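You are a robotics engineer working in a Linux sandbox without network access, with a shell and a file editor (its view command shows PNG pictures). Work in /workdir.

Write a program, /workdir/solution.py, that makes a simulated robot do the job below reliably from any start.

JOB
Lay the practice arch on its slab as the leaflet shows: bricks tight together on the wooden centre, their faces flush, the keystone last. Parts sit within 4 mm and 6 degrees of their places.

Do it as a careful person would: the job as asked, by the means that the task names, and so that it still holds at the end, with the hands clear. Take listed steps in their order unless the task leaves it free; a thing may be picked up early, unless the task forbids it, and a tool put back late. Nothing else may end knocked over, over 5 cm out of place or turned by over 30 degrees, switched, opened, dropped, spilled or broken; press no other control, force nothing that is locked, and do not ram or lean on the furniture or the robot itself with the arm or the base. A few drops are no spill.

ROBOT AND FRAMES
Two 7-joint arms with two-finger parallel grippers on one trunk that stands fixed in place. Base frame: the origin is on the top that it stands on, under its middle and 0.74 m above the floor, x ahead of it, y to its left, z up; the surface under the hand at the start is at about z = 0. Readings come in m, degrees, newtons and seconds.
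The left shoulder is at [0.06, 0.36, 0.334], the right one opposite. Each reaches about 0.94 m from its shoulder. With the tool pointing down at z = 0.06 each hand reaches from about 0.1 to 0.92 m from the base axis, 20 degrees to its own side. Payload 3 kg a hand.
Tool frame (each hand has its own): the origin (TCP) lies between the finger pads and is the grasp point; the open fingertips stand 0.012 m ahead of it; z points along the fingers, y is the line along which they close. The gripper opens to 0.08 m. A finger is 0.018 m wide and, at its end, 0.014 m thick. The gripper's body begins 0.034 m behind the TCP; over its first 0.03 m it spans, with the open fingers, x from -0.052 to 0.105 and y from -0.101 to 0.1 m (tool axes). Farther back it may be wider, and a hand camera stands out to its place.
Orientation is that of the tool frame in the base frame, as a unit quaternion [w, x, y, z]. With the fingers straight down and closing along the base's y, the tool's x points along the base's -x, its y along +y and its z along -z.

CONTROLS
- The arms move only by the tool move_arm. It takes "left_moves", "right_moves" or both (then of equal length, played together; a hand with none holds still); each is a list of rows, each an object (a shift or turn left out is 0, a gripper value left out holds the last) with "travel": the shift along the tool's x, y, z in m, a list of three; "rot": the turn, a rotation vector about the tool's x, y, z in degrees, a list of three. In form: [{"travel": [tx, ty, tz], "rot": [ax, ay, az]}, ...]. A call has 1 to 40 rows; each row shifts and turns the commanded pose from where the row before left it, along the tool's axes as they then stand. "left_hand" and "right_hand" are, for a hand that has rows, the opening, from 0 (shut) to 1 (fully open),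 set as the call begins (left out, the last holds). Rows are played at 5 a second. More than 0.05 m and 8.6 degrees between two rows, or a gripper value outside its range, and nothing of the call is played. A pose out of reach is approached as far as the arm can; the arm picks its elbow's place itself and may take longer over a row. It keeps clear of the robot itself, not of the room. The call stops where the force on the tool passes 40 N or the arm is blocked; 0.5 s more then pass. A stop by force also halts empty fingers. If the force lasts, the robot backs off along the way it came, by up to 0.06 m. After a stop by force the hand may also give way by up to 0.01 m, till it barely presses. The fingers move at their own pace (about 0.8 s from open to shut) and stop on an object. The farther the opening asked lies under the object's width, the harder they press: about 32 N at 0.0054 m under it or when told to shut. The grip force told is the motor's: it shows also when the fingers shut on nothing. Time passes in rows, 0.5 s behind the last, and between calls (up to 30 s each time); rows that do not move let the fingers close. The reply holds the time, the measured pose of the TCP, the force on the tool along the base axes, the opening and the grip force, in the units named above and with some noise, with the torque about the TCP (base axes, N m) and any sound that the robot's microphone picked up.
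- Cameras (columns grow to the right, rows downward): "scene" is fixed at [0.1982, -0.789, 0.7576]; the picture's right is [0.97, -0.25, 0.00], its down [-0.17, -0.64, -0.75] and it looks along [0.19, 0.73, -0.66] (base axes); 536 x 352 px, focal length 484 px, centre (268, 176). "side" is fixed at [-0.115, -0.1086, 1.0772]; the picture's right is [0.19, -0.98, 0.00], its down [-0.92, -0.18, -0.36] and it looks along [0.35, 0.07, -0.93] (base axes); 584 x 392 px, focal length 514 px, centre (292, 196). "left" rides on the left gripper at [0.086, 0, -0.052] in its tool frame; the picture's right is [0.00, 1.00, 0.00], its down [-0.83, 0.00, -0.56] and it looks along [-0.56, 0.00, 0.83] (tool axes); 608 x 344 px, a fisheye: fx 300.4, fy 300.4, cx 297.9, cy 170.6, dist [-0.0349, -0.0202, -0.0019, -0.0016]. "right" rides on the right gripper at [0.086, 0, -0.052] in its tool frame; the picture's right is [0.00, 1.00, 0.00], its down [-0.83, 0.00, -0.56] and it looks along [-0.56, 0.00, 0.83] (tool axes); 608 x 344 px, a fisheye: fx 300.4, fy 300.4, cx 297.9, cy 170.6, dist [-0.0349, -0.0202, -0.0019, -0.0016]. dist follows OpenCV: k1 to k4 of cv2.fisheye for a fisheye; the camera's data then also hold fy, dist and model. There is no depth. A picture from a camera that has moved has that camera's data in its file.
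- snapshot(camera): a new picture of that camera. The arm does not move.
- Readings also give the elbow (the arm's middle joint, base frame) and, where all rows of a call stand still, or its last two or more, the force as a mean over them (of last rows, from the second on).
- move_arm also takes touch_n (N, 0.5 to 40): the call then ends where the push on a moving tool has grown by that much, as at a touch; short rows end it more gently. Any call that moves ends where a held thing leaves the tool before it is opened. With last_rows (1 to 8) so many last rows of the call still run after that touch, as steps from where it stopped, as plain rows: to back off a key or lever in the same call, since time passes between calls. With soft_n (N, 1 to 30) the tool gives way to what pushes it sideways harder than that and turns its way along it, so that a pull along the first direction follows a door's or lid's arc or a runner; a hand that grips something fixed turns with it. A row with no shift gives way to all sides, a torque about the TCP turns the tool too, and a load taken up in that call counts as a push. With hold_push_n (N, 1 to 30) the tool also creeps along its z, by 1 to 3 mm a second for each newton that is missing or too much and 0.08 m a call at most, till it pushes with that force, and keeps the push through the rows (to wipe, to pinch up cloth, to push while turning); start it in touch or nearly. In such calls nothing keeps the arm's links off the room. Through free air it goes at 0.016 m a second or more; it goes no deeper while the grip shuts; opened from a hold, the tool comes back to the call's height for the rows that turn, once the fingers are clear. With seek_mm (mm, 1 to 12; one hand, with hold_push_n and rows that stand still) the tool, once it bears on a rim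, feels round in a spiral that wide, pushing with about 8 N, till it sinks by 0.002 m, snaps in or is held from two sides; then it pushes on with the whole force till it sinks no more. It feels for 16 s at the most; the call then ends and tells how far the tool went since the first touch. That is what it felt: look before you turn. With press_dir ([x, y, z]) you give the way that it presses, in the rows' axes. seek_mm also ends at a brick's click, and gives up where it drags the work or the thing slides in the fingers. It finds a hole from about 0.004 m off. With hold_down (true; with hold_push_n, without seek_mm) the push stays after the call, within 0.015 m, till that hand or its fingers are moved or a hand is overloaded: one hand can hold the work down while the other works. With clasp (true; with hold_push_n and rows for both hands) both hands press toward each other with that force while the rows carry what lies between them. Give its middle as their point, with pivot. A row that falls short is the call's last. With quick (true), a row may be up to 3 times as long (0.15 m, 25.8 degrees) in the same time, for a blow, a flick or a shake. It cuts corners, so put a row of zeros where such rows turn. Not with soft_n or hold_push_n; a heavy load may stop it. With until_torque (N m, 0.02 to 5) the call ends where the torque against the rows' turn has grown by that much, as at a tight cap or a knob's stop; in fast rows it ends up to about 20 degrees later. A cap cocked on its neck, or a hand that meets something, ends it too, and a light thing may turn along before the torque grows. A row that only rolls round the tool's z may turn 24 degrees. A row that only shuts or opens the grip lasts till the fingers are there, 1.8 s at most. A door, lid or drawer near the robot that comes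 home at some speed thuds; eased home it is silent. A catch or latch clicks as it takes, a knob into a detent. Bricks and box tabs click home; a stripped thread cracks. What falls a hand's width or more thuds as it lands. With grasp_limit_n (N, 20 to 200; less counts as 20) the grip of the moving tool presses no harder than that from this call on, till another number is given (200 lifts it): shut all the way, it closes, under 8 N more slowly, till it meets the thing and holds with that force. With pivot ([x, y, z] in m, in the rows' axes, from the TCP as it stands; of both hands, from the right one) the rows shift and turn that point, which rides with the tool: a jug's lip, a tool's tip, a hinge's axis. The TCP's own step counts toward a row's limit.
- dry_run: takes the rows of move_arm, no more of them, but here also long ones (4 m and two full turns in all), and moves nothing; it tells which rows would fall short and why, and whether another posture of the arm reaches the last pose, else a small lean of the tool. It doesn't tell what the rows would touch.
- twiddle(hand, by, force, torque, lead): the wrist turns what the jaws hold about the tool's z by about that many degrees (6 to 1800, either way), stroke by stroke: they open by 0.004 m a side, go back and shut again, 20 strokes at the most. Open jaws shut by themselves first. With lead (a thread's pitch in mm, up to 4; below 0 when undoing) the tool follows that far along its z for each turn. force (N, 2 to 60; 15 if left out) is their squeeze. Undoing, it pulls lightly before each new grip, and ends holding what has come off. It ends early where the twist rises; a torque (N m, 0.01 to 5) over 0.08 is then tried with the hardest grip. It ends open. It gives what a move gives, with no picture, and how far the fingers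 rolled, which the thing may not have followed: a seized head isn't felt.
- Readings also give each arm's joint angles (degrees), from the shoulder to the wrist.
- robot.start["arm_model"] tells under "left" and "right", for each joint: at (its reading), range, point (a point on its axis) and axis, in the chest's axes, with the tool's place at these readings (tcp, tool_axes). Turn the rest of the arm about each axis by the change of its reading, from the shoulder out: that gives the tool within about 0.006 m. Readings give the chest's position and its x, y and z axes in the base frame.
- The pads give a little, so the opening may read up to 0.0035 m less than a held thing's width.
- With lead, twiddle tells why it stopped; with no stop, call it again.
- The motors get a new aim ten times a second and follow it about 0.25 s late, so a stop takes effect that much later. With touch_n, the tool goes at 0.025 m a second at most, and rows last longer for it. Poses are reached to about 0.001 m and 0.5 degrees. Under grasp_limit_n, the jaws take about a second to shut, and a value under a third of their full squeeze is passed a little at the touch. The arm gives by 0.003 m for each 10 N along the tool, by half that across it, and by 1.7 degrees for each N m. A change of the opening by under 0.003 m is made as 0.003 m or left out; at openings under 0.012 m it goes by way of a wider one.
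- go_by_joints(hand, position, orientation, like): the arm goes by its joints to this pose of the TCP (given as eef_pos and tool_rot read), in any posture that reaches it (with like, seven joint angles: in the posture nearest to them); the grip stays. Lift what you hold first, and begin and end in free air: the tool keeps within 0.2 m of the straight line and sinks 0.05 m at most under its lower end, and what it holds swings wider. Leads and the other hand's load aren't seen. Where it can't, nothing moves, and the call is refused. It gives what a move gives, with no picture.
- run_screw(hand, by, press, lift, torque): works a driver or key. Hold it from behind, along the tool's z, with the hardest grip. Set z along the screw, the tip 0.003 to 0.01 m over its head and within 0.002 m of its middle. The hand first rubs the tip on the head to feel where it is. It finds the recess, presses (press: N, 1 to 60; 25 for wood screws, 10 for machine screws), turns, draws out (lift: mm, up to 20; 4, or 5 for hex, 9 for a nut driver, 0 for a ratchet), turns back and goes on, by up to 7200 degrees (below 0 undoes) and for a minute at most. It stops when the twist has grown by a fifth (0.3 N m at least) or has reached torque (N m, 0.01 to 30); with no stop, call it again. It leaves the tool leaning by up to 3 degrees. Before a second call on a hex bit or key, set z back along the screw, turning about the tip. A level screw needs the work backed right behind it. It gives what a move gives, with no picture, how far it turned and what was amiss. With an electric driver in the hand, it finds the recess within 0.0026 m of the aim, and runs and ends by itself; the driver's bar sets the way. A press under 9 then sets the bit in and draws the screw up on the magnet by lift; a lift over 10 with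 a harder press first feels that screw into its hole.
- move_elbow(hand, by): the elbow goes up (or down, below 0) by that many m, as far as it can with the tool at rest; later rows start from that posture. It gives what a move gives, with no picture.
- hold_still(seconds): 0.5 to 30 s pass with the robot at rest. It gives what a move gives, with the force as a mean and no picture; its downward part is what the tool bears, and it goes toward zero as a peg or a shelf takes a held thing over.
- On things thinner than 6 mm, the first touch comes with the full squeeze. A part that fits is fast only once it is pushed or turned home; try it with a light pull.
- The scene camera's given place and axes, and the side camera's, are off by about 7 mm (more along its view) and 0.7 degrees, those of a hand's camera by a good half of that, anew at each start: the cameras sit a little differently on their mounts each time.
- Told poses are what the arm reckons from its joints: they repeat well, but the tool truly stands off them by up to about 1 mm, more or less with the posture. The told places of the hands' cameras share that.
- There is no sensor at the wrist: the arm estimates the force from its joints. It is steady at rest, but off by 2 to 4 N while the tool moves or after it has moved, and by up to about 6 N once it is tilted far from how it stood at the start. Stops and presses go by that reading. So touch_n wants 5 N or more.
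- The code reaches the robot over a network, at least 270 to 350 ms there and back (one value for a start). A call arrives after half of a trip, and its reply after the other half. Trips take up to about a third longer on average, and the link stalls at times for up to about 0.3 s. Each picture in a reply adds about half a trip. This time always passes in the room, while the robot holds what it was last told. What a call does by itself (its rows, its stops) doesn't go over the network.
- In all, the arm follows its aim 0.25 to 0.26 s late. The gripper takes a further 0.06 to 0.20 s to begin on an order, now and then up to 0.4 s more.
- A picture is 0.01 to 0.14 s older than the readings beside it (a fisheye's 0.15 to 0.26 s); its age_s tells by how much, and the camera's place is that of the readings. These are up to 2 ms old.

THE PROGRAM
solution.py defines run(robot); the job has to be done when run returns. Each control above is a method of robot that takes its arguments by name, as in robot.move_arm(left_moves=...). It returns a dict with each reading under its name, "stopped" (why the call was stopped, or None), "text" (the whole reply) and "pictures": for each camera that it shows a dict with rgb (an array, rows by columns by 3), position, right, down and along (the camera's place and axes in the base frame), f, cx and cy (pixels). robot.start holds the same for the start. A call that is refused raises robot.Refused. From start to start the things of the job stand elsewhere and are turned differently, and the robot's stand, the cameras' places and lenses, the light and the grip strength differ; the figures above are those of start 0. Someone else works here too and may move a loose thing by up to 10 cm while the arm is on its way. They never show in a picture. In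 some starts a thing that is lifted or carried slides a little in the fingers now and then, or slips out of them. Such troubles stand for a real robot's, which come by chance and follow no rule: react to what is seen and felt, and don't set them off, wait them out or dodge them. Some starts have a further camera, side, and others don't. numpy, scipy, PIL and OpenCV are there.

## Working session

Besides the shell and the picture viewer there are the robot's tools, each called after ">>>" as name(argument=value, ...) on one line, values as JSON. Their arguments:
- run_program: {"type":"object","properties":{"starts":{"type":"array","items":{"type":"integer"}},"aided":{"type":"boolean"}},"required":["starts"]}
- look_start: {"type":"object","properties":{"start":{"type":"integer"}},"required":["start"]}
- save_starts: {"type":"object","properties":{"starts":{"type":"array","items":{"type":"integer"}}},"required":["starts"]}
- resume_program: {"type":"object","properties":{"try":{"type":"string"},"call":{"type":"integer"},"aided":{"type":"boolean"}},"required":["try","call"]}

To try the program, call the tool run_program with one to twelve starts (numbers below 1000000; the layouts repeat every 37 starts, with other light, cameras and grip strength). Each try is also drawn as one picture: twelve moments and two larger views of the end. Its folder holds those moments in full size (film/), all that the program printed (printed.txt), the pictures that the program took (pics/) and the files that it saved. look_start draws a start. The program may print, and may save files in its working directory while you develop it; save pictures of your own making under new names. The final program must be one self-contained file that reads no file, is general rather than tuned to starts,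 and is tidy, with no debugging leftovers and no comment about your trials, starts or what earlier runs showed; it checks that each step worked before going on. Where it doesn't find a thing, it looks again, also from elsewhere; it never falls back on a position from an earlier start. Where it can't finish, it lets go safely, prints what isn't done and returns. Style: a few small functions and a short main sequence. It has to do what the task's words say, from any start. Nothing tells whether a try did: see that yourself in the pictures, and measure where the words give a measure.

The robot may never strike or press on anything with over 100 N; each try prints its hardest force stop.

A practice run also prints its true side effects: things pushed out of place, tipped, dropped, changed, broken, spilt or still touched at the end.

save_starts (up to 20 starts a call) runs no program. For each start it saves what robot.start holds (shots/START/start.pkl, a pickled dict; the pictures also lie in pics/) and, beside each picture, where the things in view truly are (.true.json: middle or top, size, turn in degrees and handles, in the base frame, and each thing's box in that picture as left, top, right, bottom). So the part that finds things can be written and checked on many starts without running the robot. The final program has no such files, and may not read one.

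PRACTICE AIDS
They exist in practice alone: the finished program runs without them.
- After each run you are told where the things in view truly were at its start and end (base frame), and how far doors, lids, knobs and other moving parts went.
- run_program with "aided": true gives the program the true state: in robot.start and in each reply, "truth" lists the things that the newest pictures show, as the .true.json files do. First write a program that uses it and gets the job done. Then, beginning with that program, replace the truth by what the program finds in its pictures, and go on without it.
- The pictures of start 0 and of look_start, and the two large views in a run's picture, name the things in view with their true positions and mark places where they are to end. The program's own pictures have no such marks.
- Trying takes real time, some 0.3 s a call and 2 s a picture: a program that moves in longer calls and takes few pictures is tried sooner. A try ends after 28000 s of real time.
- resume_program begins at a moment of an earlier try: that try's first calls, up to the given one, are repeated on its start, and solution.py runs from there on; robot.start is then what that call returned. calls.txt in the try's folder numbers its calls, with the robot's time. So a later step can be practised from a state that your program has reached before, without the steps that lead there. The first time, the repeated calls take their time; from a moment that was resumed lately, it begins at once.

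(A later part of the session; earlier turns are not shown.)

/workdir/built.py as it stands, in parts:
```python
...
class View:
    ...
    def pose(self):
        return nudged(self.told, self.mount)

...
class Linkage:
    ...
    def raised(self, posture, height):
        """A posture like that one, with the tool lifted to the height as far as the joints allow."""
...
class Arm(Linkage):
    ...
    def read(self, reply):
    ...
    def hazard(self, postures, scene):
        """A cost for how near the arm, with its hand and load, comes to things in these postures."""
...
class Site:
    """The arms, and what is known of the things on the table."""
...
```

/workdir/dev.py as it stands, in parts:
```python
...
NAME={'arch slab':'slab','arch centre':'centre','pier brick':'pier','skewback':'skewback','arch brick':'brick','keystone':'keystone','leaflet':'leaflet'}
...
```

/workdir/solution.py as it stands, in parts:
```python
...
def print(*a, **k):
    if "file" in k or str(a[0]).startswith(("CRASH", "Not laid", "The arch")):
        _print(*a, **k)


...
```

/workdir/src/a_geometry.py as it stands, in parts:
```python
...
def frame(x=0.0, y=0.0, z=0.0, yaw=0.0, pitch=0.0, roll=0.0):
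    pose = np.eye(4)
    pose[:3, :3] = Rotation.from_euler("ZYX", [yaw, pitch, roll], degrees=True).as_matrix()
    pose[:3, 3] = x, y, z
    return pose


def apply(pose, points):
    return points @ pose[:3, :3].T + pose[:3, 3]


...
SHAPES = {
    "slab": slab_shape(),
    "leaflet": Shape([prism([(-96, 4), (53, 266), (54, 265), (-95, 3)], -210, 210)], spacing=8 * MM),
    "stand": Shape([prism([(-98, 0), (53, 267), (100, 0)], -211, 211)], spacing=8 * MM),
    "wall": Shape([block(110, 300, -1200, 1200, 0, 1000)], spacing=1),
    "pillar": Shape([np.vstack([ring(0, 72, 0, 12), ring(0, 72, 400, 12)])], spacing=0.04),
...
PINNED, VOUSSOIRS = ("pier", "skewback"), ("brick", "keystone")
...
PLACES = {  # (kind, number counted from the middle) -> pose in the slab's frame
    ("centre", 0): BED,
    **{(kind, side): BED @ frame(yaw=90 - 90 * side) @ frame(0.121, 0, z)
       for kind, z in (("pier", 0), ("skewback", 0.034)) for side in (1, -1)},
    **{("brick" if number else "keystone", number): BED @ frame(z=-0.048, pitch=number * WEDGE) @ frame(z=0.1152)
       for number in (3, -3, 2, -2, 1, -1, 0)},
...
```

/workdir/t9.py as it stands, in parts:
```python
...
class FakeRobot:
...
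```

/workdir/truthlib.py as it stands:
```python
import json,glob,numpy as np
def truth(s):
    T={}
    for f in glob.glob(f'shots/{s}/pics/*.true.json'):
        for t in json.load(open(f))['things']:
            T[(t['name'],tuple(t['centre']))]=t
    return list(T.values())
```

>>> run_program(starts=[66,40,43,47,49,52,58,67,69,70], aided=true)

```text
start 66: the program ran to its end; ended at 851 s after 495 calls; force stops 0; side effects: none; picture: runs/025_start66/film.png
truly, at the start (base frame, m): arch slab middle [0.344, -0.153, 0.045], turned -86.0 degrees; arch centre middle [0.467, -0.076, 0.034], turned 101.0 degrees; pier brick middle [0.587, 0.124, 0.017], turned 167.0 degrees; skewback middle [0.344, 0.166, 0.019], turned 144.0 degrees; pier brick middle [0.272, -0.429, 0.017], turned -132.0 degrees; skewback middle [0.496, -0.483, 0.019], turned 67.0 degrees; arch brick middle [0.192, -0.081, 0.028], turned -174.0 degrees; arch brick middle [0.19, 0.046, 0.028], turned 106.0 degrees; arch brick middle [0.179, 0.245, 0.028], turned -131.0 degrees; arch brick middle [0.158, -0.155, 0.028], turned 176.0 degrees; arch brick middle [0.459, -0.392, 0.028], turned -65.0 degrees; arch brick middle [0.358, -0.461, 0.028], turned -82.0 degrees; keystone middle [0.46, 0.06, 0.036], turned -148.0 degrees; leaflet middle [0.63, -0.163, 0.133], turned -90.0 degrees; filling collar middle [0.377, 0.31, 0.01], turned 0.0 degrees
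truly, at the end (base frame, m): arch slab middle [0.344, -0.153, 0.045], turned -86.0 degrees; arch centre middle [0.344, -0.152, 0.061], turned 94.0 degrees; pier brick middle [0.334, -0.031, 0.044], turned 94.0 degrees; skewback middle [0.334, -0.031, 0.08], turned 94.0 degrees; pier brick middle [0.353, -0.274, 0.044], turned -86.0 degrees; skewback middle [0.353, -0.273, 0.08], turned -86.0 degrees; arch brick middle [0.348, -0.215, 0.107], turned -86.0 degrees; arch brick middle [0.337, -0.063, 0.091], turned -86.0 degrees; arch brick middle [0.346, -0.185, 0.118], turned 94.0 degrees; arch brick middle [0.351, -0.241, 0.09], turned -86.0 degrees; arch brick middle [0.338, -0.09, 0.108], turned -86.0 degrees; arch brick middle [0.341, -0.12, 0.118], turned -86.0 degrees; keystone middle [0.344, -0.153, 0.13], turned -87.0 degrees; leaflet middle [0.641, 0.615, 0.133], turned -90.0 degrees; mould wall middle [0.467, 0.49, 0.025], turned 92.0 degrees; mould plate middle [0.352, 0.615, 0.049], turned -90.0 degrees
The arch is laid.
0 troubles:

start 40: the program ran to its end; ended at 1074 s after 610 calls; force stops 0; side effects: none; picture: runs/025_start40/film.png
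truly, at the start (base frame, m): arch slab middle [0.349, -0.433, 0.045], turned -91.0 degrees; arch centre middle [0.472, -0.532, 0.034], turned 97.0 degrees; pier brick middle [0.471, -0.177, 0.017], turned 150.0 degrees; skewback middle [0.321, -0.123, 0.019], turned -69.0 degrees; pier brick middle [0.101, -0.693, 0.017], turned -108.0 degrees; skewback middle [0.437, -0.68, 0.019], turned 15.0 degrees; arch brick middle [0.191, -0.27, 0.028], turned 69.0 degrees; arch brick middle [0.208, -0.409, 0.028], turned 149.0 degrees; arch brick middle [0.138, -0.156, 0.028], turned 23.0 degrees; arch brick middle [0.216, -0.649, 0.028], turned 177.0 degrees; arch brick middle [0.325, -0.836, 0.028], turned 47.0 degrees; arch brick middle [0.14, -0.506, 0.028], turned 160.0 degrees; keystone middle [0.412, -0.762, 0.036], turned 164.0 degrees; filling collar middle [0.377, 0.01, 0.01], turned 0.0 degrees; mould wall middle [0.467, 0.19, 0.025], turned 92.0 degrees; wing nut middle [0.372, 0.105, 0.012], turned -10.0 degrees
truly, at the end (base frame, m): arch slab middle [0.349, -0.433, 0.045], turned -91.0 degrees; arch centre middle [0.349, -0.435, 0.061], turned -91.0 degrees; pier brick middle [0.351, -0.313, 0.044], turned 89.0 degrees; skewback middle [0.351, -0.312, 0.08], turned 89.0 degrees; pier brick middle [0.347, -0.555, 0.044], turned -91.0 degrees; skewback middle [0.347, -0.555, 0.08], turned -91.0 degrees; arch brick middle [0.351, -0.371, 0.107], turned -91.0 degrees; arch brick middle [0.35, -0.401, 0.118], turned -91.0 degrees; arch brick middle [0.35, -0.344, 0.091], turned -91.0 degrees; arch brick middle [0.347, -0.524, 0.091], turned -91.0 degrees; arch brick middle [0.347, -0.466, 0.119], turned 89.0 degrees; arch brick middle [0.347, -0.497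, 0.108], turned -91.0 degrees; keystone middle [0.349, -0.434, 0.13], turned -91.0 degrees; leaflet middle [0.625, -0.459, 0.133], turned -90.0 degrees; mould wall middle [0.459, 0.44, 0.025], turned -88.0 degrees; cell cover middle [0.464, 0.615, 0.02], turned -93.0 degrees
The arch is laid.
2 troubles: the brick has slipped from the fingers; the keystone has slipped from the fingers

start 43: the program ran to its end; ended at 869 s after 499 calls; force stops 0; side effects: none; picture: runs/025_start43/film.png
truly, at the start (base frame, m): arch slab middle [0.349, -0.006, 0.045], turned -85.0 degrees; arch centre middle [0.469, -0.036, 0.034], turned -91.0 degrees; pier brick middle [0.519, 0.296, 0.017], turned 4.0 degrees; skewback middle [0.201, 0.047, 0.019], turned 56.0 degrees; pier brick middle [0.41, -0.274, 0.017], turned 88.0 degrees; skewback middle [0.273, -0.232, 0.019], turned 6.0 degrees; arch brick middle [0.468, 0.087, 0.028], turned -94.0 degrees; arch brick middle [0.185, 0.195, 0.028], turned 32.0 degrees; arch brick middle [0.437, 0.26, 0.028], turned 164.0 degrees; arch brick middle [0.504, -0.381, 0.028], turned 88.0 degrees; arch brick middle [0.311, -0.366, 0.028], turned -130.0 degrees; arch brick middle [0.157, -0.249, 0.028], turned 109.0 degrees; keystone middle [0.52, -0.281, 0.036], turned -135.0 degrees; leaflet middle [0.625, 0.022, 0.133], turned -94.0 degrees
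truly, at the end (base frame, m): arch slab middle [0.349, -0.006, 0.045], turned -85.0 degrees; arch centre middle [0.348, -0.004, 0.061], turned -85.0 degrees; pier brick middle [0.36, -0.127, 0.044], turned -85.0 degrees; skewback middle [0.337, 0.115, 0.08], turned 95.0 degrees; pier brick middle [0.337, 0.115, 0.044], turned 95.0 degrees; skewback middle [0.36, -0.126, 0.08], turned -84.0 degrees; arch brick middle [0.354, -0.067, 0.107], turned -84.0 degrees; arch brick middle [0.346, 0.027, 0.118], turned -85.0 degrees; arch brick middle [0.341, 0.084, 0.091], turned 95.0 degrees; arch brick middle [0.343, 0.057, 0.108], turned 95.0 degrees; arch brick middle [0.357, -0.094, 0.09], turned -84.0 degrees; arch brick middle [0.351, -0.037, 0.118], turned 95.0 degrees; keystone middle [0.349, -0.005, 0.13], turned -85.0 degrees; mould wall middle [0.467, 0.59, 0.025], turned 92.0 degrees; leaflet middle [0.641, 0.715, 0.133], turned -90.0 degrees; wing nut middle [0.372, 0.505, 0.012], turned -10.0 degrees
The arch is laid.
0 troubles:

start 47: the program ran to its end; ended at 926 s after 510 calls; force stops 0; side effects: none; picture: runs/025_start47/film.png
truly, at the start (base frame, m): arch slab middle [0.361, -0.046, 0.045], turned -85.0 degrees; arch centre middle [0.486, -0.037, 0.034], turned -84.0 degrees; pier brick middle [0.473, 0.19, 0.017], turned 151.0 degrees; skewback middle [0.362, 0.256, 0.019], turned 64.0 degrees; pier brick middle [0.072, -0.098, 0.017], turned 114.0 degrees; skewback middle [0.492, -0.201, 0.019], turned 112.0 degrees; arch brick middle [0.189, -0.135, 0.028], turned 160.0 degrees; arch brick middle [0.23, 0.185, 0.028], turned -46.0 degrees; arch brick middle [0.194, 0.269, 0.028], turned -98.0 degrees; arch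 brick middle [0.164, -0.227, 0.028], turned -125.0 degrees; arch brick middle [0.184, 0.03, 0.028], turned -167.0 degrees; arch brick middle [0.478, -0.395, 0.028], turned -156.0 degrees; keystone middle [0.3, -0.322, 0.036], turned 9.0 degrees; leaflet middle [0.648, -0.004, 0.133], turned -89.0 degrees
truly, at the end (base frame, m): arch slab middle [0.361, -0.046, 0.045], turned -85.0 degrees; arch centre middle [0.361, -0.046, 0.061], turned -85.0 degrees; pier brick middle [0.352, 0.076, 0.044], turned 95.0 degrees; skewback middle [0.352, 0.075, 0.08], turned 94.0 degrees; pier brick middle [0.371, -0.167, 0.044], turned -85.0 degrees; skewback middle [0.371, -0.167, 0.08], turned -85.0 degrees; arch brick middle [0.368, -0.135, 0.091], turned -85.0 degrees; arch brick middle [0.365, -0.078, 0.118], turned -86.0 degrees; arch brick middle [0.361, -0.014, 0.118], turned -86.0 degrees; arch brick middle [0.367, -0.108, 0.108], turned -85.0 degrees; arch brick middle [0.355, 0.043, 0.09], turned 94.0 degrees; arch brick middle [0.356, 0.016, 0.107], turned 94.0 degrees; keystone middle [0.361, -0.046, 0.13], turned 94.0 degrees; mould wall middle [0.467, 0.59, 0.025], turned 91.0 degrees; leaflet middle [0.641, 0.715, 0.133], turned -90.0 degrees; wing nut middle [0.372, 0.505, 0.012], turned -10.0 degrees
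The arch is laid.
2 troubles: the keystone has slipped from the fingers

start 49: the program ran to its end; ended at 955 s after 520 calls; force stops 0; side effects: none; picture: runs/025_start49/film.png
truly, at the start (base frame, m): arch slab middle [0.356, 0.001, 0.045], turned -93.0 degrees; arch centre middle [0.481, -0.067, 0.034], turned 104.0 degrees; pier brick middle [0.495, 0.184, 0.017], turned 95.0 degrees; skewback middle [0.394, 0.234, 0.019], turned 165.0 degrees; pier brick middle [0.519, -0.384, 0.017], turned 97.0 degrees; skewback middle [0.281, -0.382, 0.019], turned -18.0 degrees; arch brick middle [0.208, -0.111, 0.028], turned 145.0 degrees; arch brick middle [0.243, 0.13, 0.028], turned 48.0 degrees; arch brick middle [0.168, 0.221, 0.028], turned -20.0 degrees; arch brick middle [0.284, -0.264, 0.028], turned 98.0 degrees; arch brick middle [0.243, -0.005, 0.028], turned -41.0 degrees; arch brick middle [0.111, -0.136, 0.028], turned 131.0 degrees; keystone middle [0.493, -0.231, 0.036], turned 4.0 degrees; leaflet middle [0.642, -0.021, 0.133], turned -91.0 degrees
truly, at the end (base frame, m): arch slab middle [0.356, 0.001, 0.045], turned -93.0 degrees; arch centre middle [0.357, 0.002, 0.061], turned 87.0 degrees; pier brick middle [0.362, 0.123, 0.044], turned 88.0 degrees; skewback middle [0.351, -0.12, 0.08], turned -93.0 degrees; pier brick middle [0.35, -0.12, 0.044], turned -93.0 degrees; skewback middle [0.361, 0.123, 0.08], turned 87.0 degrees; arch brick middle [0.353, -0.061, 0.107], turned -93.0 degrees; arch brick middle [0.355, -0.031, 0.118], turned -93.0 degrees; arch brick middle [0.36, 0.092, 0.091], turned -93.0 degrees; arch brick middle [0.352, -0.088, 0.09], turned 87.0 degrees; arch brick middle [0.357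, 0.065, 0.108], turned 87.0 degrees; arch brick middle [0.357, 0.035, 0.118], turned 87.0 degrees; keystone middle [0.355, 0.001, 0.13], turned -93.0 degrees; mould wall middle [0.467, 0.59, 0.025], turned 92.0 degrees; leaflet middle [0.641, 0.715, 0.133], turned -90.0 degrees; wing nut middle [0.372, 0.505, 0.012], turned -10.0 degrees
The arch is laid.
2 troubles: the pier has slipped from the fingers; the brick is no longer where it was

start 52: the program ran to its end; ended at 806 s after 471 calls; force stops 0; side effects: none; picture: runs/025_start52/film.png
truly, at the start (base frame, m): arch slab middle [0.357, -0.015, 0.045], turned -92.0 degrees; arch centre middle [0.479, 0.039, 0.034], turned -94.0 degrees; pier brick middle [0.447, 0.317, 0.017], turned -18.0 degrees; skewback middle [0.317, 0.266, 0.019], turned 3.0 degrees; pier brick middle [0.408, -0.259, 0.017], turned -105.0 degrees; skewback middle [0.18, -0.04, 0.019], turned -118.0 degrees; arch brick middle [0.212, 0.087, 0.028], turned 89.0 degrees; arch brick middle [0.166, -0.163, 0.028], turned 144.0 degrees; arch brick middle [0.09, 0.16, 0.028], turned -32.0 degrees; arch brick middle [0.303, -0.273, 0.028], turned 109.0 degrees; arch brick middle [0.167, -0.249, 0.028], turned 91.0 degrees; arch brick middle [0.333, -0.372, 0.028], turned 116.0 degrees; keystone middle [0.5, -0.207, 0.036], turned -81.0 degrees; leaflet middle [0.64, 0.057, 0.133], turned -91.0 degrees; filling collar middle [0.377, 0.41, 0.01], turned 0.0 degrees
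truly, at the end (base frame, m): arch slab middle [0.357, -0.015, 0.045], turned -92.0 degrees; arch centre middle [0.357, -0.015, 0.061], turned -92.0 degrees; pier brick middle [0.354, -0.137, 0.044], turned -92.0 degrees; skewback middle [0.362, 0.106, 0.08], turned 88.0 degrees; pier brick middle [0.361, 0.106, 0.044], turned 88.0 degrees; skewback middle [0.353, -0.136, 0.08], turned -92.0 degrees; arch brick middle [0.36, 0.075, 0.091], turned -92.0 degrees; arch brick middle [0.356, -0.046, 0.118], turned 88.0 degrees; arch brick middle [0.36, 0.048, 0.107], turned -92.0 degrees; arch brick middle [0.354, -0.104, 0.09], turned 88.0 degrees; arch brick middle [0.358, 0.018, 0.118], turned 88.0 degrees; arch brick middle [0.355, -0.077, 0.107], turned 88.0 degrees; keystone middle [0.358, -0.014, 0.13], turned -92.0 degrees; mould wall middle [0.467, 0.59, 0.025], turned 92.0 degrees; leaflet middle [0.641, 0.715, 0.133], turned -90.0 degrees; wing nut middle [0.372, 0.505, 0.012], turned -10.0 degrees
The arch is laid.
0 troubles:

start 58: the program ran to its end; ended at 906 s after 516 calls; force stops 0; side effects: none; picture: runs/025_start58/film.png
truly, at the start (base frame, m): arch slab middle [0.374, 0.057, 0.045], turned -92.0 degrees; arch centre middle [0.172, -0.008, 0.034], turned 32.0 degrees; pier brick middle [0.383, 0.298, 0.017], turned 90.0 degrees; skewback middle [0.154, 0.2, 0.019], turned 130.0 degrees; pier brick middle [0.209, -0.302, 0.017], turned -113.0 degrees; skewback middle [0.363, -0.249, 0.019], turned -48.0 degrees; arch brick middle [0.253, 0.162, 0.028], turned -157.0 degrees; arch brick middle [0.472, 0.279, 0.028], turned -117.0 degrees; arch brick middle [0.194, 0.35, 0.028], turned -10.0 degrees; arch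 brick middle [0.474, -0.167, 0.028], turned -18.0 degrees; arch brick middle [0.27, -0.165, 0.028], turned -89.0 degrees; arch brick middle [0.319, -0.336, 0.028], turned -4.0 degrees; keystone middle [0.457, -0.278, 0.036], turned -70.0 degrees; leaflet middle [0.636, 0.067, 0.133], turned -90.0 degrees; filling collar middle [0.377, 0.46, 0.01], turned 0.0 degrees; wing nut middle [0.372, 0.555, 0.012], turned -10.0 degrees
truly, at the end (base frame, m): arch slab middle [0.374, 0.057, 0.045], turned -92.0 degrees; arch centre middle [0.374, 0.058, 0.061], turned -91.0 degrees; pier brick middle [0.371, -0.063, 0.044], turned -92.0 degrees; skewback middle [0.377, 0.179, 0.08], turned 88.0 degrees; pier brick middle [0.376, 0.179, 0.044], turned 88.0 degrees; skewback middle [0.37, -0.063, 0.08], turned -92.0 degrees; arch brick middle [0.376, 0.147, 0.09], turned -92.0 degrees; arch brick middle [0.375, 0.12, 0.107], turned -92.0 degrees; arch brick middle [0.374, 0.09, 0.118], turned -92.0 degrees; arch brick middle [0.372, 0.026, 0.118], turned 88.0 degrees; arch brick middle [0.371, -0.004, 0.107], turned -92.0 degrees; arch brick middle [0.37, -0.031, 0.091], turned 88.0 degrees; keystone middle [0.373, 0.058, 0.13], turned -91.0 degrees; mould wall middle [0.467, 0.64, 0.025], turned 91.0 degrees; wing nut middle [0.372, 0.555, 0.012], turned -10.0 degrees; filling collar middle [0.377, 0.46, 0.01], turned 0.0 degrees
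The arch is laid.
1 troubles: the centre is no longer where it was

start 67: the program ran to its end; ended at 847 s after 482 calls; force stops 0; side effects: none; picture: runs/025_start67/film.png
truly, at the start (base frame, m): arch slab middle [0.386, 0.009, 0.045], turned -90.0 degrees; arch centre middle [0.487, 0.096, 0.034], turned -88.0 degrees; pier brick middle [0.457, 0.279, 0.017], turned -52.0 degrees; skewback middle [0.361, 0.359, 0.019], turned 0.0 degrees; pier brick middle [0.473, -0.322, 0.017], turned -74.0 degrees; skewback middle [0.395, -0.254, 0.019], turned 98.0 degrees; arch brick middle [0.258, -0.112, 0.028], turned 118.0 degrees; arch brick middle [0.225, 0.071, 0.028], turned 142.0 degrees; arch brick middle [0.204, 0.226, 0.028], turned -137.0 degrees; arch brick middle [0.117, 0.033, 0.028], turned 78.0 degrees; arch brick middle [0.265, -0.207, 0.028], turned -2.0 degrees; arch brick middle [0.15, -0.05, 0.028], turned -15.0 degrees; keystone middle [0.244, -0.018, 0.036], turned 87.0 degrees; leaflet middle [0.645, 0.005, 0.133], turned -90.0 degrees; filling collar middle [0.377, 0.46, 0.01], turned 0.0 degrees; wing nut middle [0.372, 0.555, 0.012], turned -10.0 degrees
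truly, at the end (base frame, m): arch slab middle [0.386, 0.009, 0.045], turned -90.0 degrees; arch centre middle [0.386, 0.008, 0.061], turned -90.0 degrees; pier brick middle [0.386, -0.112, 0.044], turned -90.0 degrees; skewback middle [0.386, 0.13, 0.08], turned 90.0 degrees; pier brick middle [0.386, 0.131, 0.044], turned 90.0 degrees; skewback middle [0.387, -0.113, 0.08], turned -90.0 degrees; arch brick middle [0.386, 0.041, 0.118], turned -90.0 degrees; arch brick middle [0.385, 0.098, 0.09], turned -90.0 degrees; arch brick middle [0.387, -0.024, 0.118], turned -90.0 degrees; arch brick middle [0.386, 0.071, 0.107], turned -90.0 degrees; arch brick middle [0.386, -0.081, 0.091], turned 90.0 degrees; arch brick middle [0.386, -0.054, 0.108], turned 90.0 degrees; keystone middle [0.386, 0.008, 0.13], turned 90.0 degrees; mould wall middle [0.467, 0.64, 0.025], turned 92.0 degrees; wing nut middle [0.372, 0.555, 0.012], turned -10.0 degrees; filling collar middle [0.377, 0.46, 0.01], turned 0.0 degrees
The arch is laid.
0 troubles:

start 69: the program ran to its end; ended at 837 s after 478 calls; force stops 0; side effects: none; picture: runs/025_start69/film.png
truly, at the start (base frame, m): arch slab middle [0.368, 0.018, 0.045], turned 91.0 degrees; arch centre middle [0.492, -0.048, 0.034], turned -92.0 degrees; pier brick middle [0.5, 0.252, 0.017], turned -67.0 degrees; skewback middle [0.345, 0.271, 0.019], turned -119.0 degrees; pier brick middle [0.327, -0.434, 0.017], turned -178.0 degrees; skewback middle [0.277, -0.233, 0.019], turned 60.0 degrees; arch brick middle [0.196, -0.123, 0.028], turned 53.0 degrees; arch brick middle [0.094, 0.006, 0.028], turned 156.0 degrees; arch brick middle [0.106, 0.191, 0.028], turned 125.0 degrees; arch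 brick middle [0.204, 0.061, 0.028], turned -52.0 degrees; arch brick middle [0.269, -0.346, 0.028], turned -57.0 degrees; arch brick middle [0.068, -0.142, 0.028], turned -121.0 degrees; keystone middle [0.495, 0.102, 0.036], turned -112.0 degrees; leaflet middle [0.641, -0.025, 0.133], turned -90.0 degrees; filling collar middle [0.377, 0.41, 0.01], turned 0.0 degrees; mould wall middle [0.467, 0.59, 0.025], turned 91.0 degrees
truly, at the end (base frame, m): arch slab middle [0.368, 0.018, 0.045], turned 91.0 degrees; arch centre middle [0.369, 0.019, 0.061], turned -89.0 degrees; pier brick middle [0.369, -0.103, 0.044], turned -89.0 degrees; skewback middle [0.367, 0.14, 0.08], turned 90.0 degrees; pier brick middle [0.366, 0.139, 0.044], turned 90.0 degrees; skewback middle [0.37, -0.104, 0.08], turned -90.0 degrees; arch brick middle [0.369, -0.071, 0.09], turned 91.0 degrees; arch brick middle [0.368, -0.044, 0.107], turned -89.0 degrees; arch brick middle [0.367, 0.081, 0.108], turned 90.0 degrees; arch brick middle [0.367, 0.108, 0.091], turned -90.0 degrees; arch brick middle [0.367, 0.051, 0.118], turned -90.0 degrees; arch brick middle [0.368, -0.014, 0.118], turned -90.0 degrees; keystone middle [0.368, 0.018, 0.13], turned -90.0 degrees; mould wall middle [0.467, 0.59, 0.025], turned 91.0 degrees; leaflet middle [0.641, 0.715, 0.133], turned -90.0 degrees; wing nut middle [0.372, 0.505, 0.012], turned -10.0 degrees
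The arch is laid.
0 troubles:

start 70: the program ran to its end; ended at 998 s after 546 calls; force stops 0; side effects: none; picture: runs/025_start70/film.png
truly, at the start (base frame, m): arch slab middle [0.373, -0.155, 0.045], turned -91.0 degrees; arch centre middle [0.474, -0.125, 0.034], turned -88.0 degrees; pier brick middle [0.459, 0.167, 0.017], turned 94.0 degrees; skewback middle [0.24, 0.057, 0.019], turned 54.0 degrees; pier brick middle [0.53, -0.442, 0.017], turned 80.0 degrees; skewback middle [0.106, -0.201, 0.019], turned 49.0 degrees; arch brick middle [0.222, -0.124, 0.028], turned -92.0 degrees; arch brick middle [0.331, 0.12, 0.028], turned 4.0 degrees; arch brick middle [0.077, 0.06, 0.028], turned 116.0 degrees; arch brick middle [0.096, -0.097, 0.028], turned -132.0 degrees; arch brick middle [0.194, -0.226, 0.028], turned 136.0 degrees; arch brick middle [0.324, -0.515, 0.028], turned -120.0 degrees; keystone middle [0.35, -0.415, 0.036], turned -127.0 degrees; leaflet middle [0.62, -0.14, 0.133], turned -92.0 degrees
truly, at the end (base frame, m): arch slab middle [0.373, -0.155, 0.045], turned -91.0 degrees; arch centre middle [0.374, -0.155, 0.061], turned -91.0 degrees; pier brick middle [0.376, -0.034, 0.044], turned 89.0 degrees; skewback middle [0.375, -0.034, 0.08], turned 89.0 degrees; pier brick middle [0.37, -0.276, 0.044], turned -91.0 degrees; skewback middle [0.371, -0.277, 0.08], turned -91.0 degrees; arch brick middle [0.372, -0.245, 0.091], turned 89.0 degrees; arch brick middle [0.375, -0.066, 0.09], turned 89.0 degrees; arch brick middle [0.373, -0.123, 0.118], turned 89.0 degrees; arch brick middle [0.372, -0.218, 0.107], turned -91.0 degrees; arch brick middle [0.372, -0.188, 0.118], turned -92.0 degrees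; arch brick middle [0.374, -0.093, 0.107], turned -91.0 degrees; keystone middle [0.373, -0.156, 0.13], turned -92.0 degrees; leaflet middle [0.641, 0.615, 0.133], turned -90.0 degrees; mould wall middle [0.467, 0.49, 0.025], turned 92.0 degrees; mould plate middle [0.352, 0.615, 0.049], turned -90.0 degrees
The arch is laid.
1 troubles: the brick is no longer where it was
```

```bash
cd /workdir && export OMP_NUM_THREADS=1; sort -k2 -n mem.log | tail -1; cat > chk.py <<'P'
from dev import *
import sys
def offsets(things):
    slab=[t for t in things if t[0]=='slab'][0]; S=frame(*slab[1][:2],0,slab[2]); out=[]
    for k,c,yaw in things:
        if k in('slab','leaflet'): continue
        l=apply(inv(S),np.array(c)); d,pl=min(((l-apply(P,SHAPES[k].middle),pl) for pl,P in PLACES.items() if pl[0]==k),key=lambda e:norm(e[0]))
        out.append((norm(d)*1000,abs((yaw-slab[2]+90)%180-90),pl,d*1000))
    return out
if __name__=='__main__':
  for d in sorted(glob.glob('runs/%s_*/log.pkl'%sys.argv[1])):
    V=pickle.load(open(d,'rb'))['views']
    for v in V[::-1]:
        T=v['truth']; T=T['things'] if isinstance(T,dict) else T
        th=[(NAME[t['name']],t['centre'],t['yaw']) for t in T if t['name'] in NAME]
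        if any(t[0]=='slab' for t in th): break
    o=offsets(th); w=max(o,key=lambda e:e[0]); print(d[5:-8],len(o),'worst %.1f mm'%w[0],w[2],w[3].round(1),'yaw %.0f'%max(e[1] for e in o))
P
python chk.py 025; for s in 66 40 43 47 49 52 58 67 69 70; do echo "== $s"; sh lg.sh 025_start$s 0 999 140 | grep -vE ' PLAN | RELEASED .* 0\.[0-4][0-9]?$'; grep -E "excess ([7-9]|[1-9][0-9])" runs/025_start$s/log.txt | cut -c1-110; done | cut -c1-140
```

```text
20:08 1583 41
025_start40 12 worst 2.4 mm ('brick', 2) [ 2.1 -0.9  0.6] yaw 0
025_start43 12 worst 2.3 mm ('centre', 0) [-2.1 -0.8  0.7] yaw 1
025_start47 12 worst 2.8 mm ('brick', -1) [-0.1  2.8  0.1] yaw 1
025_start49 12 worst 3.2 mm ('brick', -2) [-2.  -2.4  0.6] yaw 1
025_start52 12 worst 1.6 mm ('pier', 1) [1.  1.3 0.2] yaw 0
025_start58 12 worst 2.5 mm ('pier', -1) [-1.  -2.3  0.2] yaw 1
025_start66 12 worst 2.2 mm ('brick', -2) [-1.3 -1.6  0.6] yaw 1
025_start67 12 worst 1.6 mm ('brick', 1) [1.2 1.  0.1] yaw 0
025_start69 12 worst 1.6 mm ('centre', 0) [ 1.  -1.   0.7] yaw 1
025_start70 12 worst 1.3 mm ('brick', 3) [1.  0.6 0.6] yaw 1
== 66
c82 v19 refit pier (1.9 -0.4 0.1 | 0.3 1.0 6.8) rating 0.70 n1 [0.73 0.71] [62. 99.] z 50.7
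c84 v19 NOTE posture [ 64 0 -16 116 -1 63 37] [ 35 0 14 116 -1 63 37]
c117 v26 refit pier (2.0 -1.0 0.5 | -2.6 -0.4 6.6) rating 0.75 n1 [0.7 0.81] [62. 93.] z 50.0
c118 v26 NOTE refused go_by_joints it found no way there; nothing moved [60 37 9 96 -2 44 33]
c124 v26 NOTE posture [ 72 -1 0 119 0 63 77] [ 60 -1 12 119 0 63 76]
c127 v27 refit pier (0.9 -0.2 0.0 | -0.6 -3.0 -2.9) rating 0.65 n1 [0.68 0.66] [62. 93.] z 141.6
c146 v30 NOTE refused go_by_joints it found no way there; nothing moved [ 26 4 4 109 -27 72 -115]
c181 v37 refit slab (-0.6 0.3 0.2 | 0.0 0.0 0.1) rating 0.35 n1 [0.04 0.86] [10. 60.] z 0.5
c422 v87 refit brick (-1.3 0.5 -0.1 | 3.0 -0.2 -9.4) rating 0.78 n1 [0.77 0.84] [30. 52.] z 51.3
c450 v94 found [] missing before []
c493 v104 found [] missing before []
c495 v104 real 2054 cpu 63 MB 193
== 40
c93 v19 NOTE refused go_by_joints it found no way there; nothing moved [73 63 0 42 0 74 42]
c149 v29 NOTE short pier [-0.7 0.2 33.2]
c149 v29 NOTE short pier [-0.7 0.2 33.2]
c149 v29 NOTE short pier [-0.7 0.2 33.2]
c149 v29 SEATED pier (-0.7 0.3 33.2 | -0.1 0.1 -0.1)
c281 v55 STOP right the held thing left the tool[0.0, -0.4, 0.4] w 0.0293 []
c281 v55 TROUBLE the brick has slipped from the fingers
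c294 v58 found [(brick, ([ 0.286, -0.804, 0.023]), ([0., 1., 0.]))] missing before [brick]
c345 v68 NOTE refused go_by_joints it found no way there; nothing moved [73 62 0 45 0 73 42]
c382 v75 refit brick (-0.8 -0.0 -3.1 | -2.1 -0.0 0.9) rating 0.84 n1 [0.82 0.91] [30. 51.] z 48.5
c385 v75 NOTE refused go_by_joints it found no way there; nothing moved [ 42 -23 -58 120 -18 84 -47]
c388 v75 NOTE refused go_by_joints it found no way there; nothing moved [ -18 -10 0 130 0 60 -173]
c425 v82 refit brick (-1.4 1.4 -4.2 | 5.5 -0.1 -0.7) rating 0.75 n1 [0.7 0.84] [45. 56.] z 45.4
c430 v83 refit brick (0.0 -1.8 -1.4 | -5.0 -0.3 0.2) rating 0.64 n1 [0.74 0.6 ] [45. 60.] z 155.5
c539 v106 found [] missing before []
c552 v109 STOP right stopped (right hand): the held thing left the tool[-1.2, 0.6, -0.6] w 0.002 ['heard: thud']
c552 v109 TROUBLE the keystone has slipped from the fingers
c563 v112 found [(keystone, ([ 0.456, -0.772, 0.017]), ([-1. , 0. , 0.1]))] missing before [keystone]
c609 v122 found [] missing before []
c610 v122 real 2688 cpu 137 MB 199
   2.5 c2 v-1 route right 4 strain 6 hazard 3084 excess 20 [ 45 -25 -60 120 -20  85 -45]
== 43
c59 v13 NOTE posture [ 63 2 -10 142 -11 41 -34] [ 48 2 5 142 -12 40 -34]
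c124 v26 refit pier (0.2 0.3 0.3 | 7.7 0.5 0.8) rating 0.79 n1 [0.84 0.79] [62. 88.] z 50.4
c174 v36 NOTE short skewback [-0.2 -0. 19.8]
c174 v36 NOTE short skewback [-0.2 -0. 19.8]
c174 v36 NOTE short skewback [-0.2 -0. 19.8]
c174 v36 SEATED skewback (-0.2 -0.0 19.8 | 0.0 -0.2 0.1)
c371 v77 refit brick (-0.8 -2.3 0.0 | -7.4 0.5 0.5) rating 0.71 n1 [0.56 0.87] [30. 45.] z 51.7
c378 v78 NOTE posture [ 95 4 -38 138 -11 39 -30] [ 83 4 -26 138 -13 39 -29]
c455 v96 found [] missing before []
c497 v106 found [] missing before []
c499 v106 real 2063 cpu 62 MB 190
== 47
c126 v27 refit pier (0.5 -0.1 -4.2 | -0.4 -1.8 -0.2) rating 0.67 n1 [0.73 0.66] [62. 94.] z 135.5
c199 v41 refit skewback (1.6 2.2 -0.7 | 0.5 -0.1 -6.3) rating 0.76 n1 [0.72 0.81] [68. 92.] z 139.6
c267 v54 NOTE posture [ 0 0 66 146 0 34 71] [ 28 0 39 146 0 34 70]
c391 v82 refit brick (-1.1 -2.5 -0.5 | -3.5 0.7 -5.1) rating 0.66 n1 [0.42 0.85] [15. 34.] z 50.6
c420 v89 RELEASED brick (1.0 1.9 0.3 | 0.0 -0.7 2.9) ('brick', -1) [ 0.78 202. ] 0.82
c420 v89 found [] missing before []
c431 v91 STOP left the held thing left the tool[-2.1, -1.3, -2.2] w 0.0158 []
c431 v91 TROUBLE the keystone has slipped from the fingers
c444 v94 found [(keystone, ([ 0.3 , -0.322, 0.036]), ([0., 0., 1.]))] missing before [keystone]
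c455 v96 STOP left the held thing left the tool[-3.2, -2.5, -0.3] w 0.0248 []
c455 v96 TROUBLE the keystone has slipped from the fingers
c468 v99 found [(keystone, ([ 0.299, -0.321, 0.036]), ([0., 0., 1.]))] missing before [keystone]
c509 v109 found [] missing before []
c510 v109 real 2299 cpu 95 MB 192
== 49
c61 v13 NOTE posture [ 89 1 -36 131 -9 62 -29] [ 74 1 -21 131 -10 62 -28]
c87 v18 STOP right the held thing left the tool[0.5, 0.6, 1.2] w 0.0339 []
c87 v18 TROUBLE the pier has slipped from the fingers
c102 v21 found [(pier, ([ 0.52 , -0.383, 0.017]), ([0., 0., 1.]))] missing before [pier]
c105 v21 NOTE posture [-37 1 25 136 0 48 81] [-25 1 12 136 0 48 81]
c178 v35 NOTE refused go_by_joints it found no way there; nothing moved [ 73 57 0 59 0 64 -125]
c194 v39 refit skewback (0.5 -0.1 -5.3 | 0.3 -1.0 0.3) rating 0.71 n2 [0.75 0.8 ] [77. 77.] z 131.3
c225 v45 refit skewback (-4.8 0.7 1.9 | 0.5 0.6 1.0) rating 0.77 n1 [0.72 0.84] [77. 87.] z 52.5
c348 v70 NOTE posture [ 45 1 24 135 -17 48 -112] [ 72 1 -3 135 -17 48 -112]
c354 v72 TROUBLE the brick is no longer where it was
c368 v75 refit brick (0.8 1.0 0.0 | 0.0 0.0 0.7) rating 0.08 n1 [0.08 0.08] [ 82. 151.] z -0.3
c368 v75 found [(brick, ([ 0.027, -0.168, 0.028]), ([0., 0., 1.]))] missing before [brick]
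c477 v99 found [] missing before []
c518 v109 found [] missing before []
c520 v109 real 2314 cpu 94 MB 190
== 52
c424 v89 found [] missing before []
c459 v96 refit slab (0.2 -0.2 0.2 | -0.0 0.1 -0.0) rating 0.41 n1 [0.01 0.85] [ 6. 120.] z 1.2
c468 v99 found [] missing before []
c471 v99 real 1976 cpu 54 MB 190
== 58
c47 v11 TROUBLE the centre is no longer where it was
c60 v14 refit centre (4.3 -1.0 0.3 | 0.0 -0.0 -5.1) rating 0.16 n1 [0.06 0.19] [ 75. 506.] z 1.2
c60 v14 found [(centre, ([0.203, 0.061, 0.035]), ([0., 0., 1.]))] missing before [centre]
c63 v14 NOTE posture [ 31 -1 33 137 -10 49 -123] [ 69 0 -6 137 -10 49 -123]
c452 v93 NOTE posture [ 24 2 31 126 7 44 -38] [ 40 2 15 126 8 44 -39]
c475 v99 found [] missing before []
c515 v109 found [] missing before []
c516 v109 real 2241 cpu 77 MB 191
== 67
c339 v68 NOTE refused go_by_joints it found no way there; nothing moved [-10 -15 74 151 25 36 43]
c410 v82 refit brick (0.5 -0.6 -4.4 | 2.2 0.5 -0.1) rating 0.78 n1 [0.73 0.87] [30. 49.] z 45.1
c439 v89 found [] missing before []
c480 v99 found [] missing before []
c482 v99 real 2162 cpu 57 MB 189
== 69
c392 v79 NOTE refused go_by_joints it found no way there; nothing moved [71 56 3 59 0 73 16]
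c433 v89 found [] missing before []
c477 v99 found [] missing before []
c478 v99 real 2166 cpu 55 MB 185
== 70
c69 v15 NOTE short centre [0.1 0.7 1.9]
c70 v15 NOTE short centre [0.2 1. 1.9]
c71 v15 NOTE short centre [0.4 1. 1.8]
c72 v15 SEATED centre (0.6 1.3 1.8 | -0.2 0.2 0.1)
c328 v67 refit brick (-0.0 0.0 0.0 | -0.0 0.0 0.0) rating 0.43 n1 [0.44 0.44] [ 75. 122.] z 0.0
c328 v67 TROUBLE the brick is no longer where it was
c341 v70 refit brick (1.3 -4.4 -0.0 | -0.0 0.0 -0.2) rating 0.05 n1 [0.04 0.06] [ 98. 109.] z 0.0
c341 v70 found [(brick, ([ 0.162, -0.123, 0.027]), ([0., 0., 1.]))] missing before [brick]
c502 v104 found [] missing before []
c544 v114 found [] missing before []
c546 v114 real 2417 cpu 106 MB 197
```

View /workdir/runs/025_start40/film.png

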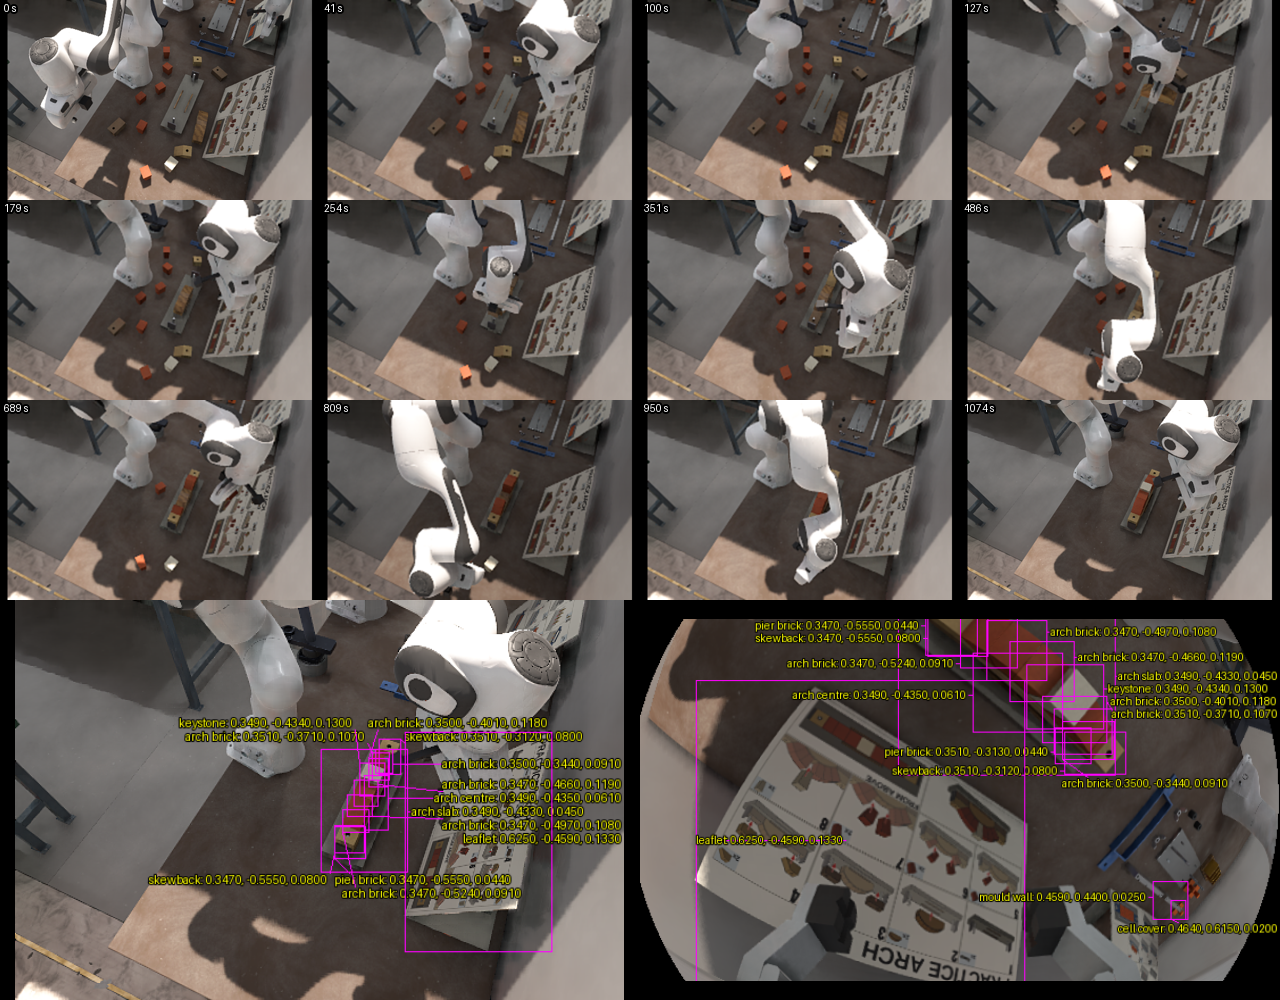

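```bash
cd /workdir && export OMP_NUM_THREADS=1; python - <<'P'
from chk import *
from t9 import FakeRobot
rows=[]
for d in sorted(glob.glob('runs/019_*/log.pkl')+glob.glob('runs/021_*/log.pkl')+glob.glob('runs/025_*/log.pkl')):
    if 'The arch is laid' not in open(d.replace('log.pkl','printed.txt')).read(): continue
    V=pickle.load(open(d,'rb'))['views']
    for v in V[::-1]:
        T=v['truth']; T=T['things'] if isinstance(T,dict) else T
        th=[(NAME[t['name']],t['centre'],t['yaw']) for t in T if t['name'] in NAME]
        if len([t for t in th if t[0]!='leaflet'])==13: break
    # slab line from the pinned parts and the slab itself
    o=offsets(th); X=np.array([apply(PLACES[e[2]],SHAPES[e[2][0]].middle)[0]*1000 for e in o]); D=np.array([e[3] for e in o]); pin=np.array([e[2][0] in PINNED for e in o])
    slope=np.clip((D[pin,1]*X[pin]).sum()/(X[pin]**2).sum(),-.0087,.0087); D[:,1]-=slope*X
    for e,x,dd in zip(o,X,D): rows.append((e[2][0],abs(e[2][1]),dd[0]*(np.sign(x) if abs(x)>1 else 1),dd[1],dd[2],d[5:-8]))
for k in sorted({r[:2] for r in rows}):
    A=np.array([r[2:5] for r in rows if r[:2]==k]); print(k,len(A),'mean',A.mean(0),'sd',A.std(0),'max %.1f'%norm(A,axis=1).max())
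print([(r[0],r[1],r[5],np.round(r[2:5],1).tolist()) for r in rows if norm(r[2:5])>2.6])
for s in range(37):
    site=Site(FakeRobot(s)); h=[round(float(a.hazard(a.raised(a.posture,.38)[None],site.scene)[0])) for a in site.arms]
    if max(h)>3: print(s,h,[a.pose[:3,3] for a in site.arms])
P
```

```text
('brick', 1) 50 mean [ 0.55 -0.12  0.14] sd [0.88 0.81 0.24] max 2.5
('brick', 2) 50 mean [ 0.6  -0.2   0.03] sd [0.83 0.83 0.49] max 2.9
('brick', 3) 50 mean [0.54 0.01 0.11] sd [0.84 0.64 0.5 ] max 2.3
('centre', 0) 25 mean [-0.37 -0.11  0.66] sd [1.03 0.75 0.  ] max 2.3
('keystone', 0) 25 mean [-0.11 -0.16  0.5 ] sd [1.07 0.73 0.  ] max 2.3
('pier', 1) 50 mean [ 0.41 -0.08  0.2 ] sd [0.62 0.59 0.  ] max 1.6
('skewback', 1) 50 mean [ 0.33 -0.05 -0.05] sd [0.71 0.63 0.  ] max 1.5
[('brick', 2, '025_start49', [2.0, -1.9, 0.6])]
3 [5, 3130] [array([ 0.6 , -0.1 ,  0.31]), array([ 0.07, -0.78,  0.26])]
14 [1186, 0] [array([0.66, 0.13, 0.26]), array([ 0.5 , -0.3 ,  0.32])]
16 [0, 917] [array([0.53, 0.23, 0.31]), array([ 0.66, -0.21,  0.27])]
17 [0, 391] [array([0.51, 0.42, 0.3 ]), array([ 0.64, -0.02,  0.3 ])]
19 [7, 0] [array([0.61, 0.1 , 0.34]), array([ 0.41, -0.33,  0.31])]
23 [0, 3095] [array([ 0.55, -0.01,  0.32]), array([ 0.07, -0.78,  0.28])]
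24 [379, 0] [array([0.63, 0.19, 0.25]), array([ 0.56, -0.31,  0.29])]
25 [803, 0] [array([ 0.64, -0.03,  0.27]), array([ 0.35, -0.42,  0.32])]
26 [129, 0] [array([0.62, 0.11, 0.34]), array([ 0.55, -0.38,  0.31])]
27 [5, 0] [array([ 0.6 , -0.01,  0.29]), array([ 0.41, -0.51,  0.36])]
29 [684, 0] [array([0.64, 0.15, 0.29]), array([ 0.51, -0.39,  0.29])]
30 [103, 0] [array([0.62, 0.31, 0.35]), array([ 0.52, -0.12,  0.35])]
34 [751, 11] [array([0.65, 0.26, 0.29]), array([ 0.62, -0.28,  0.27])]
```

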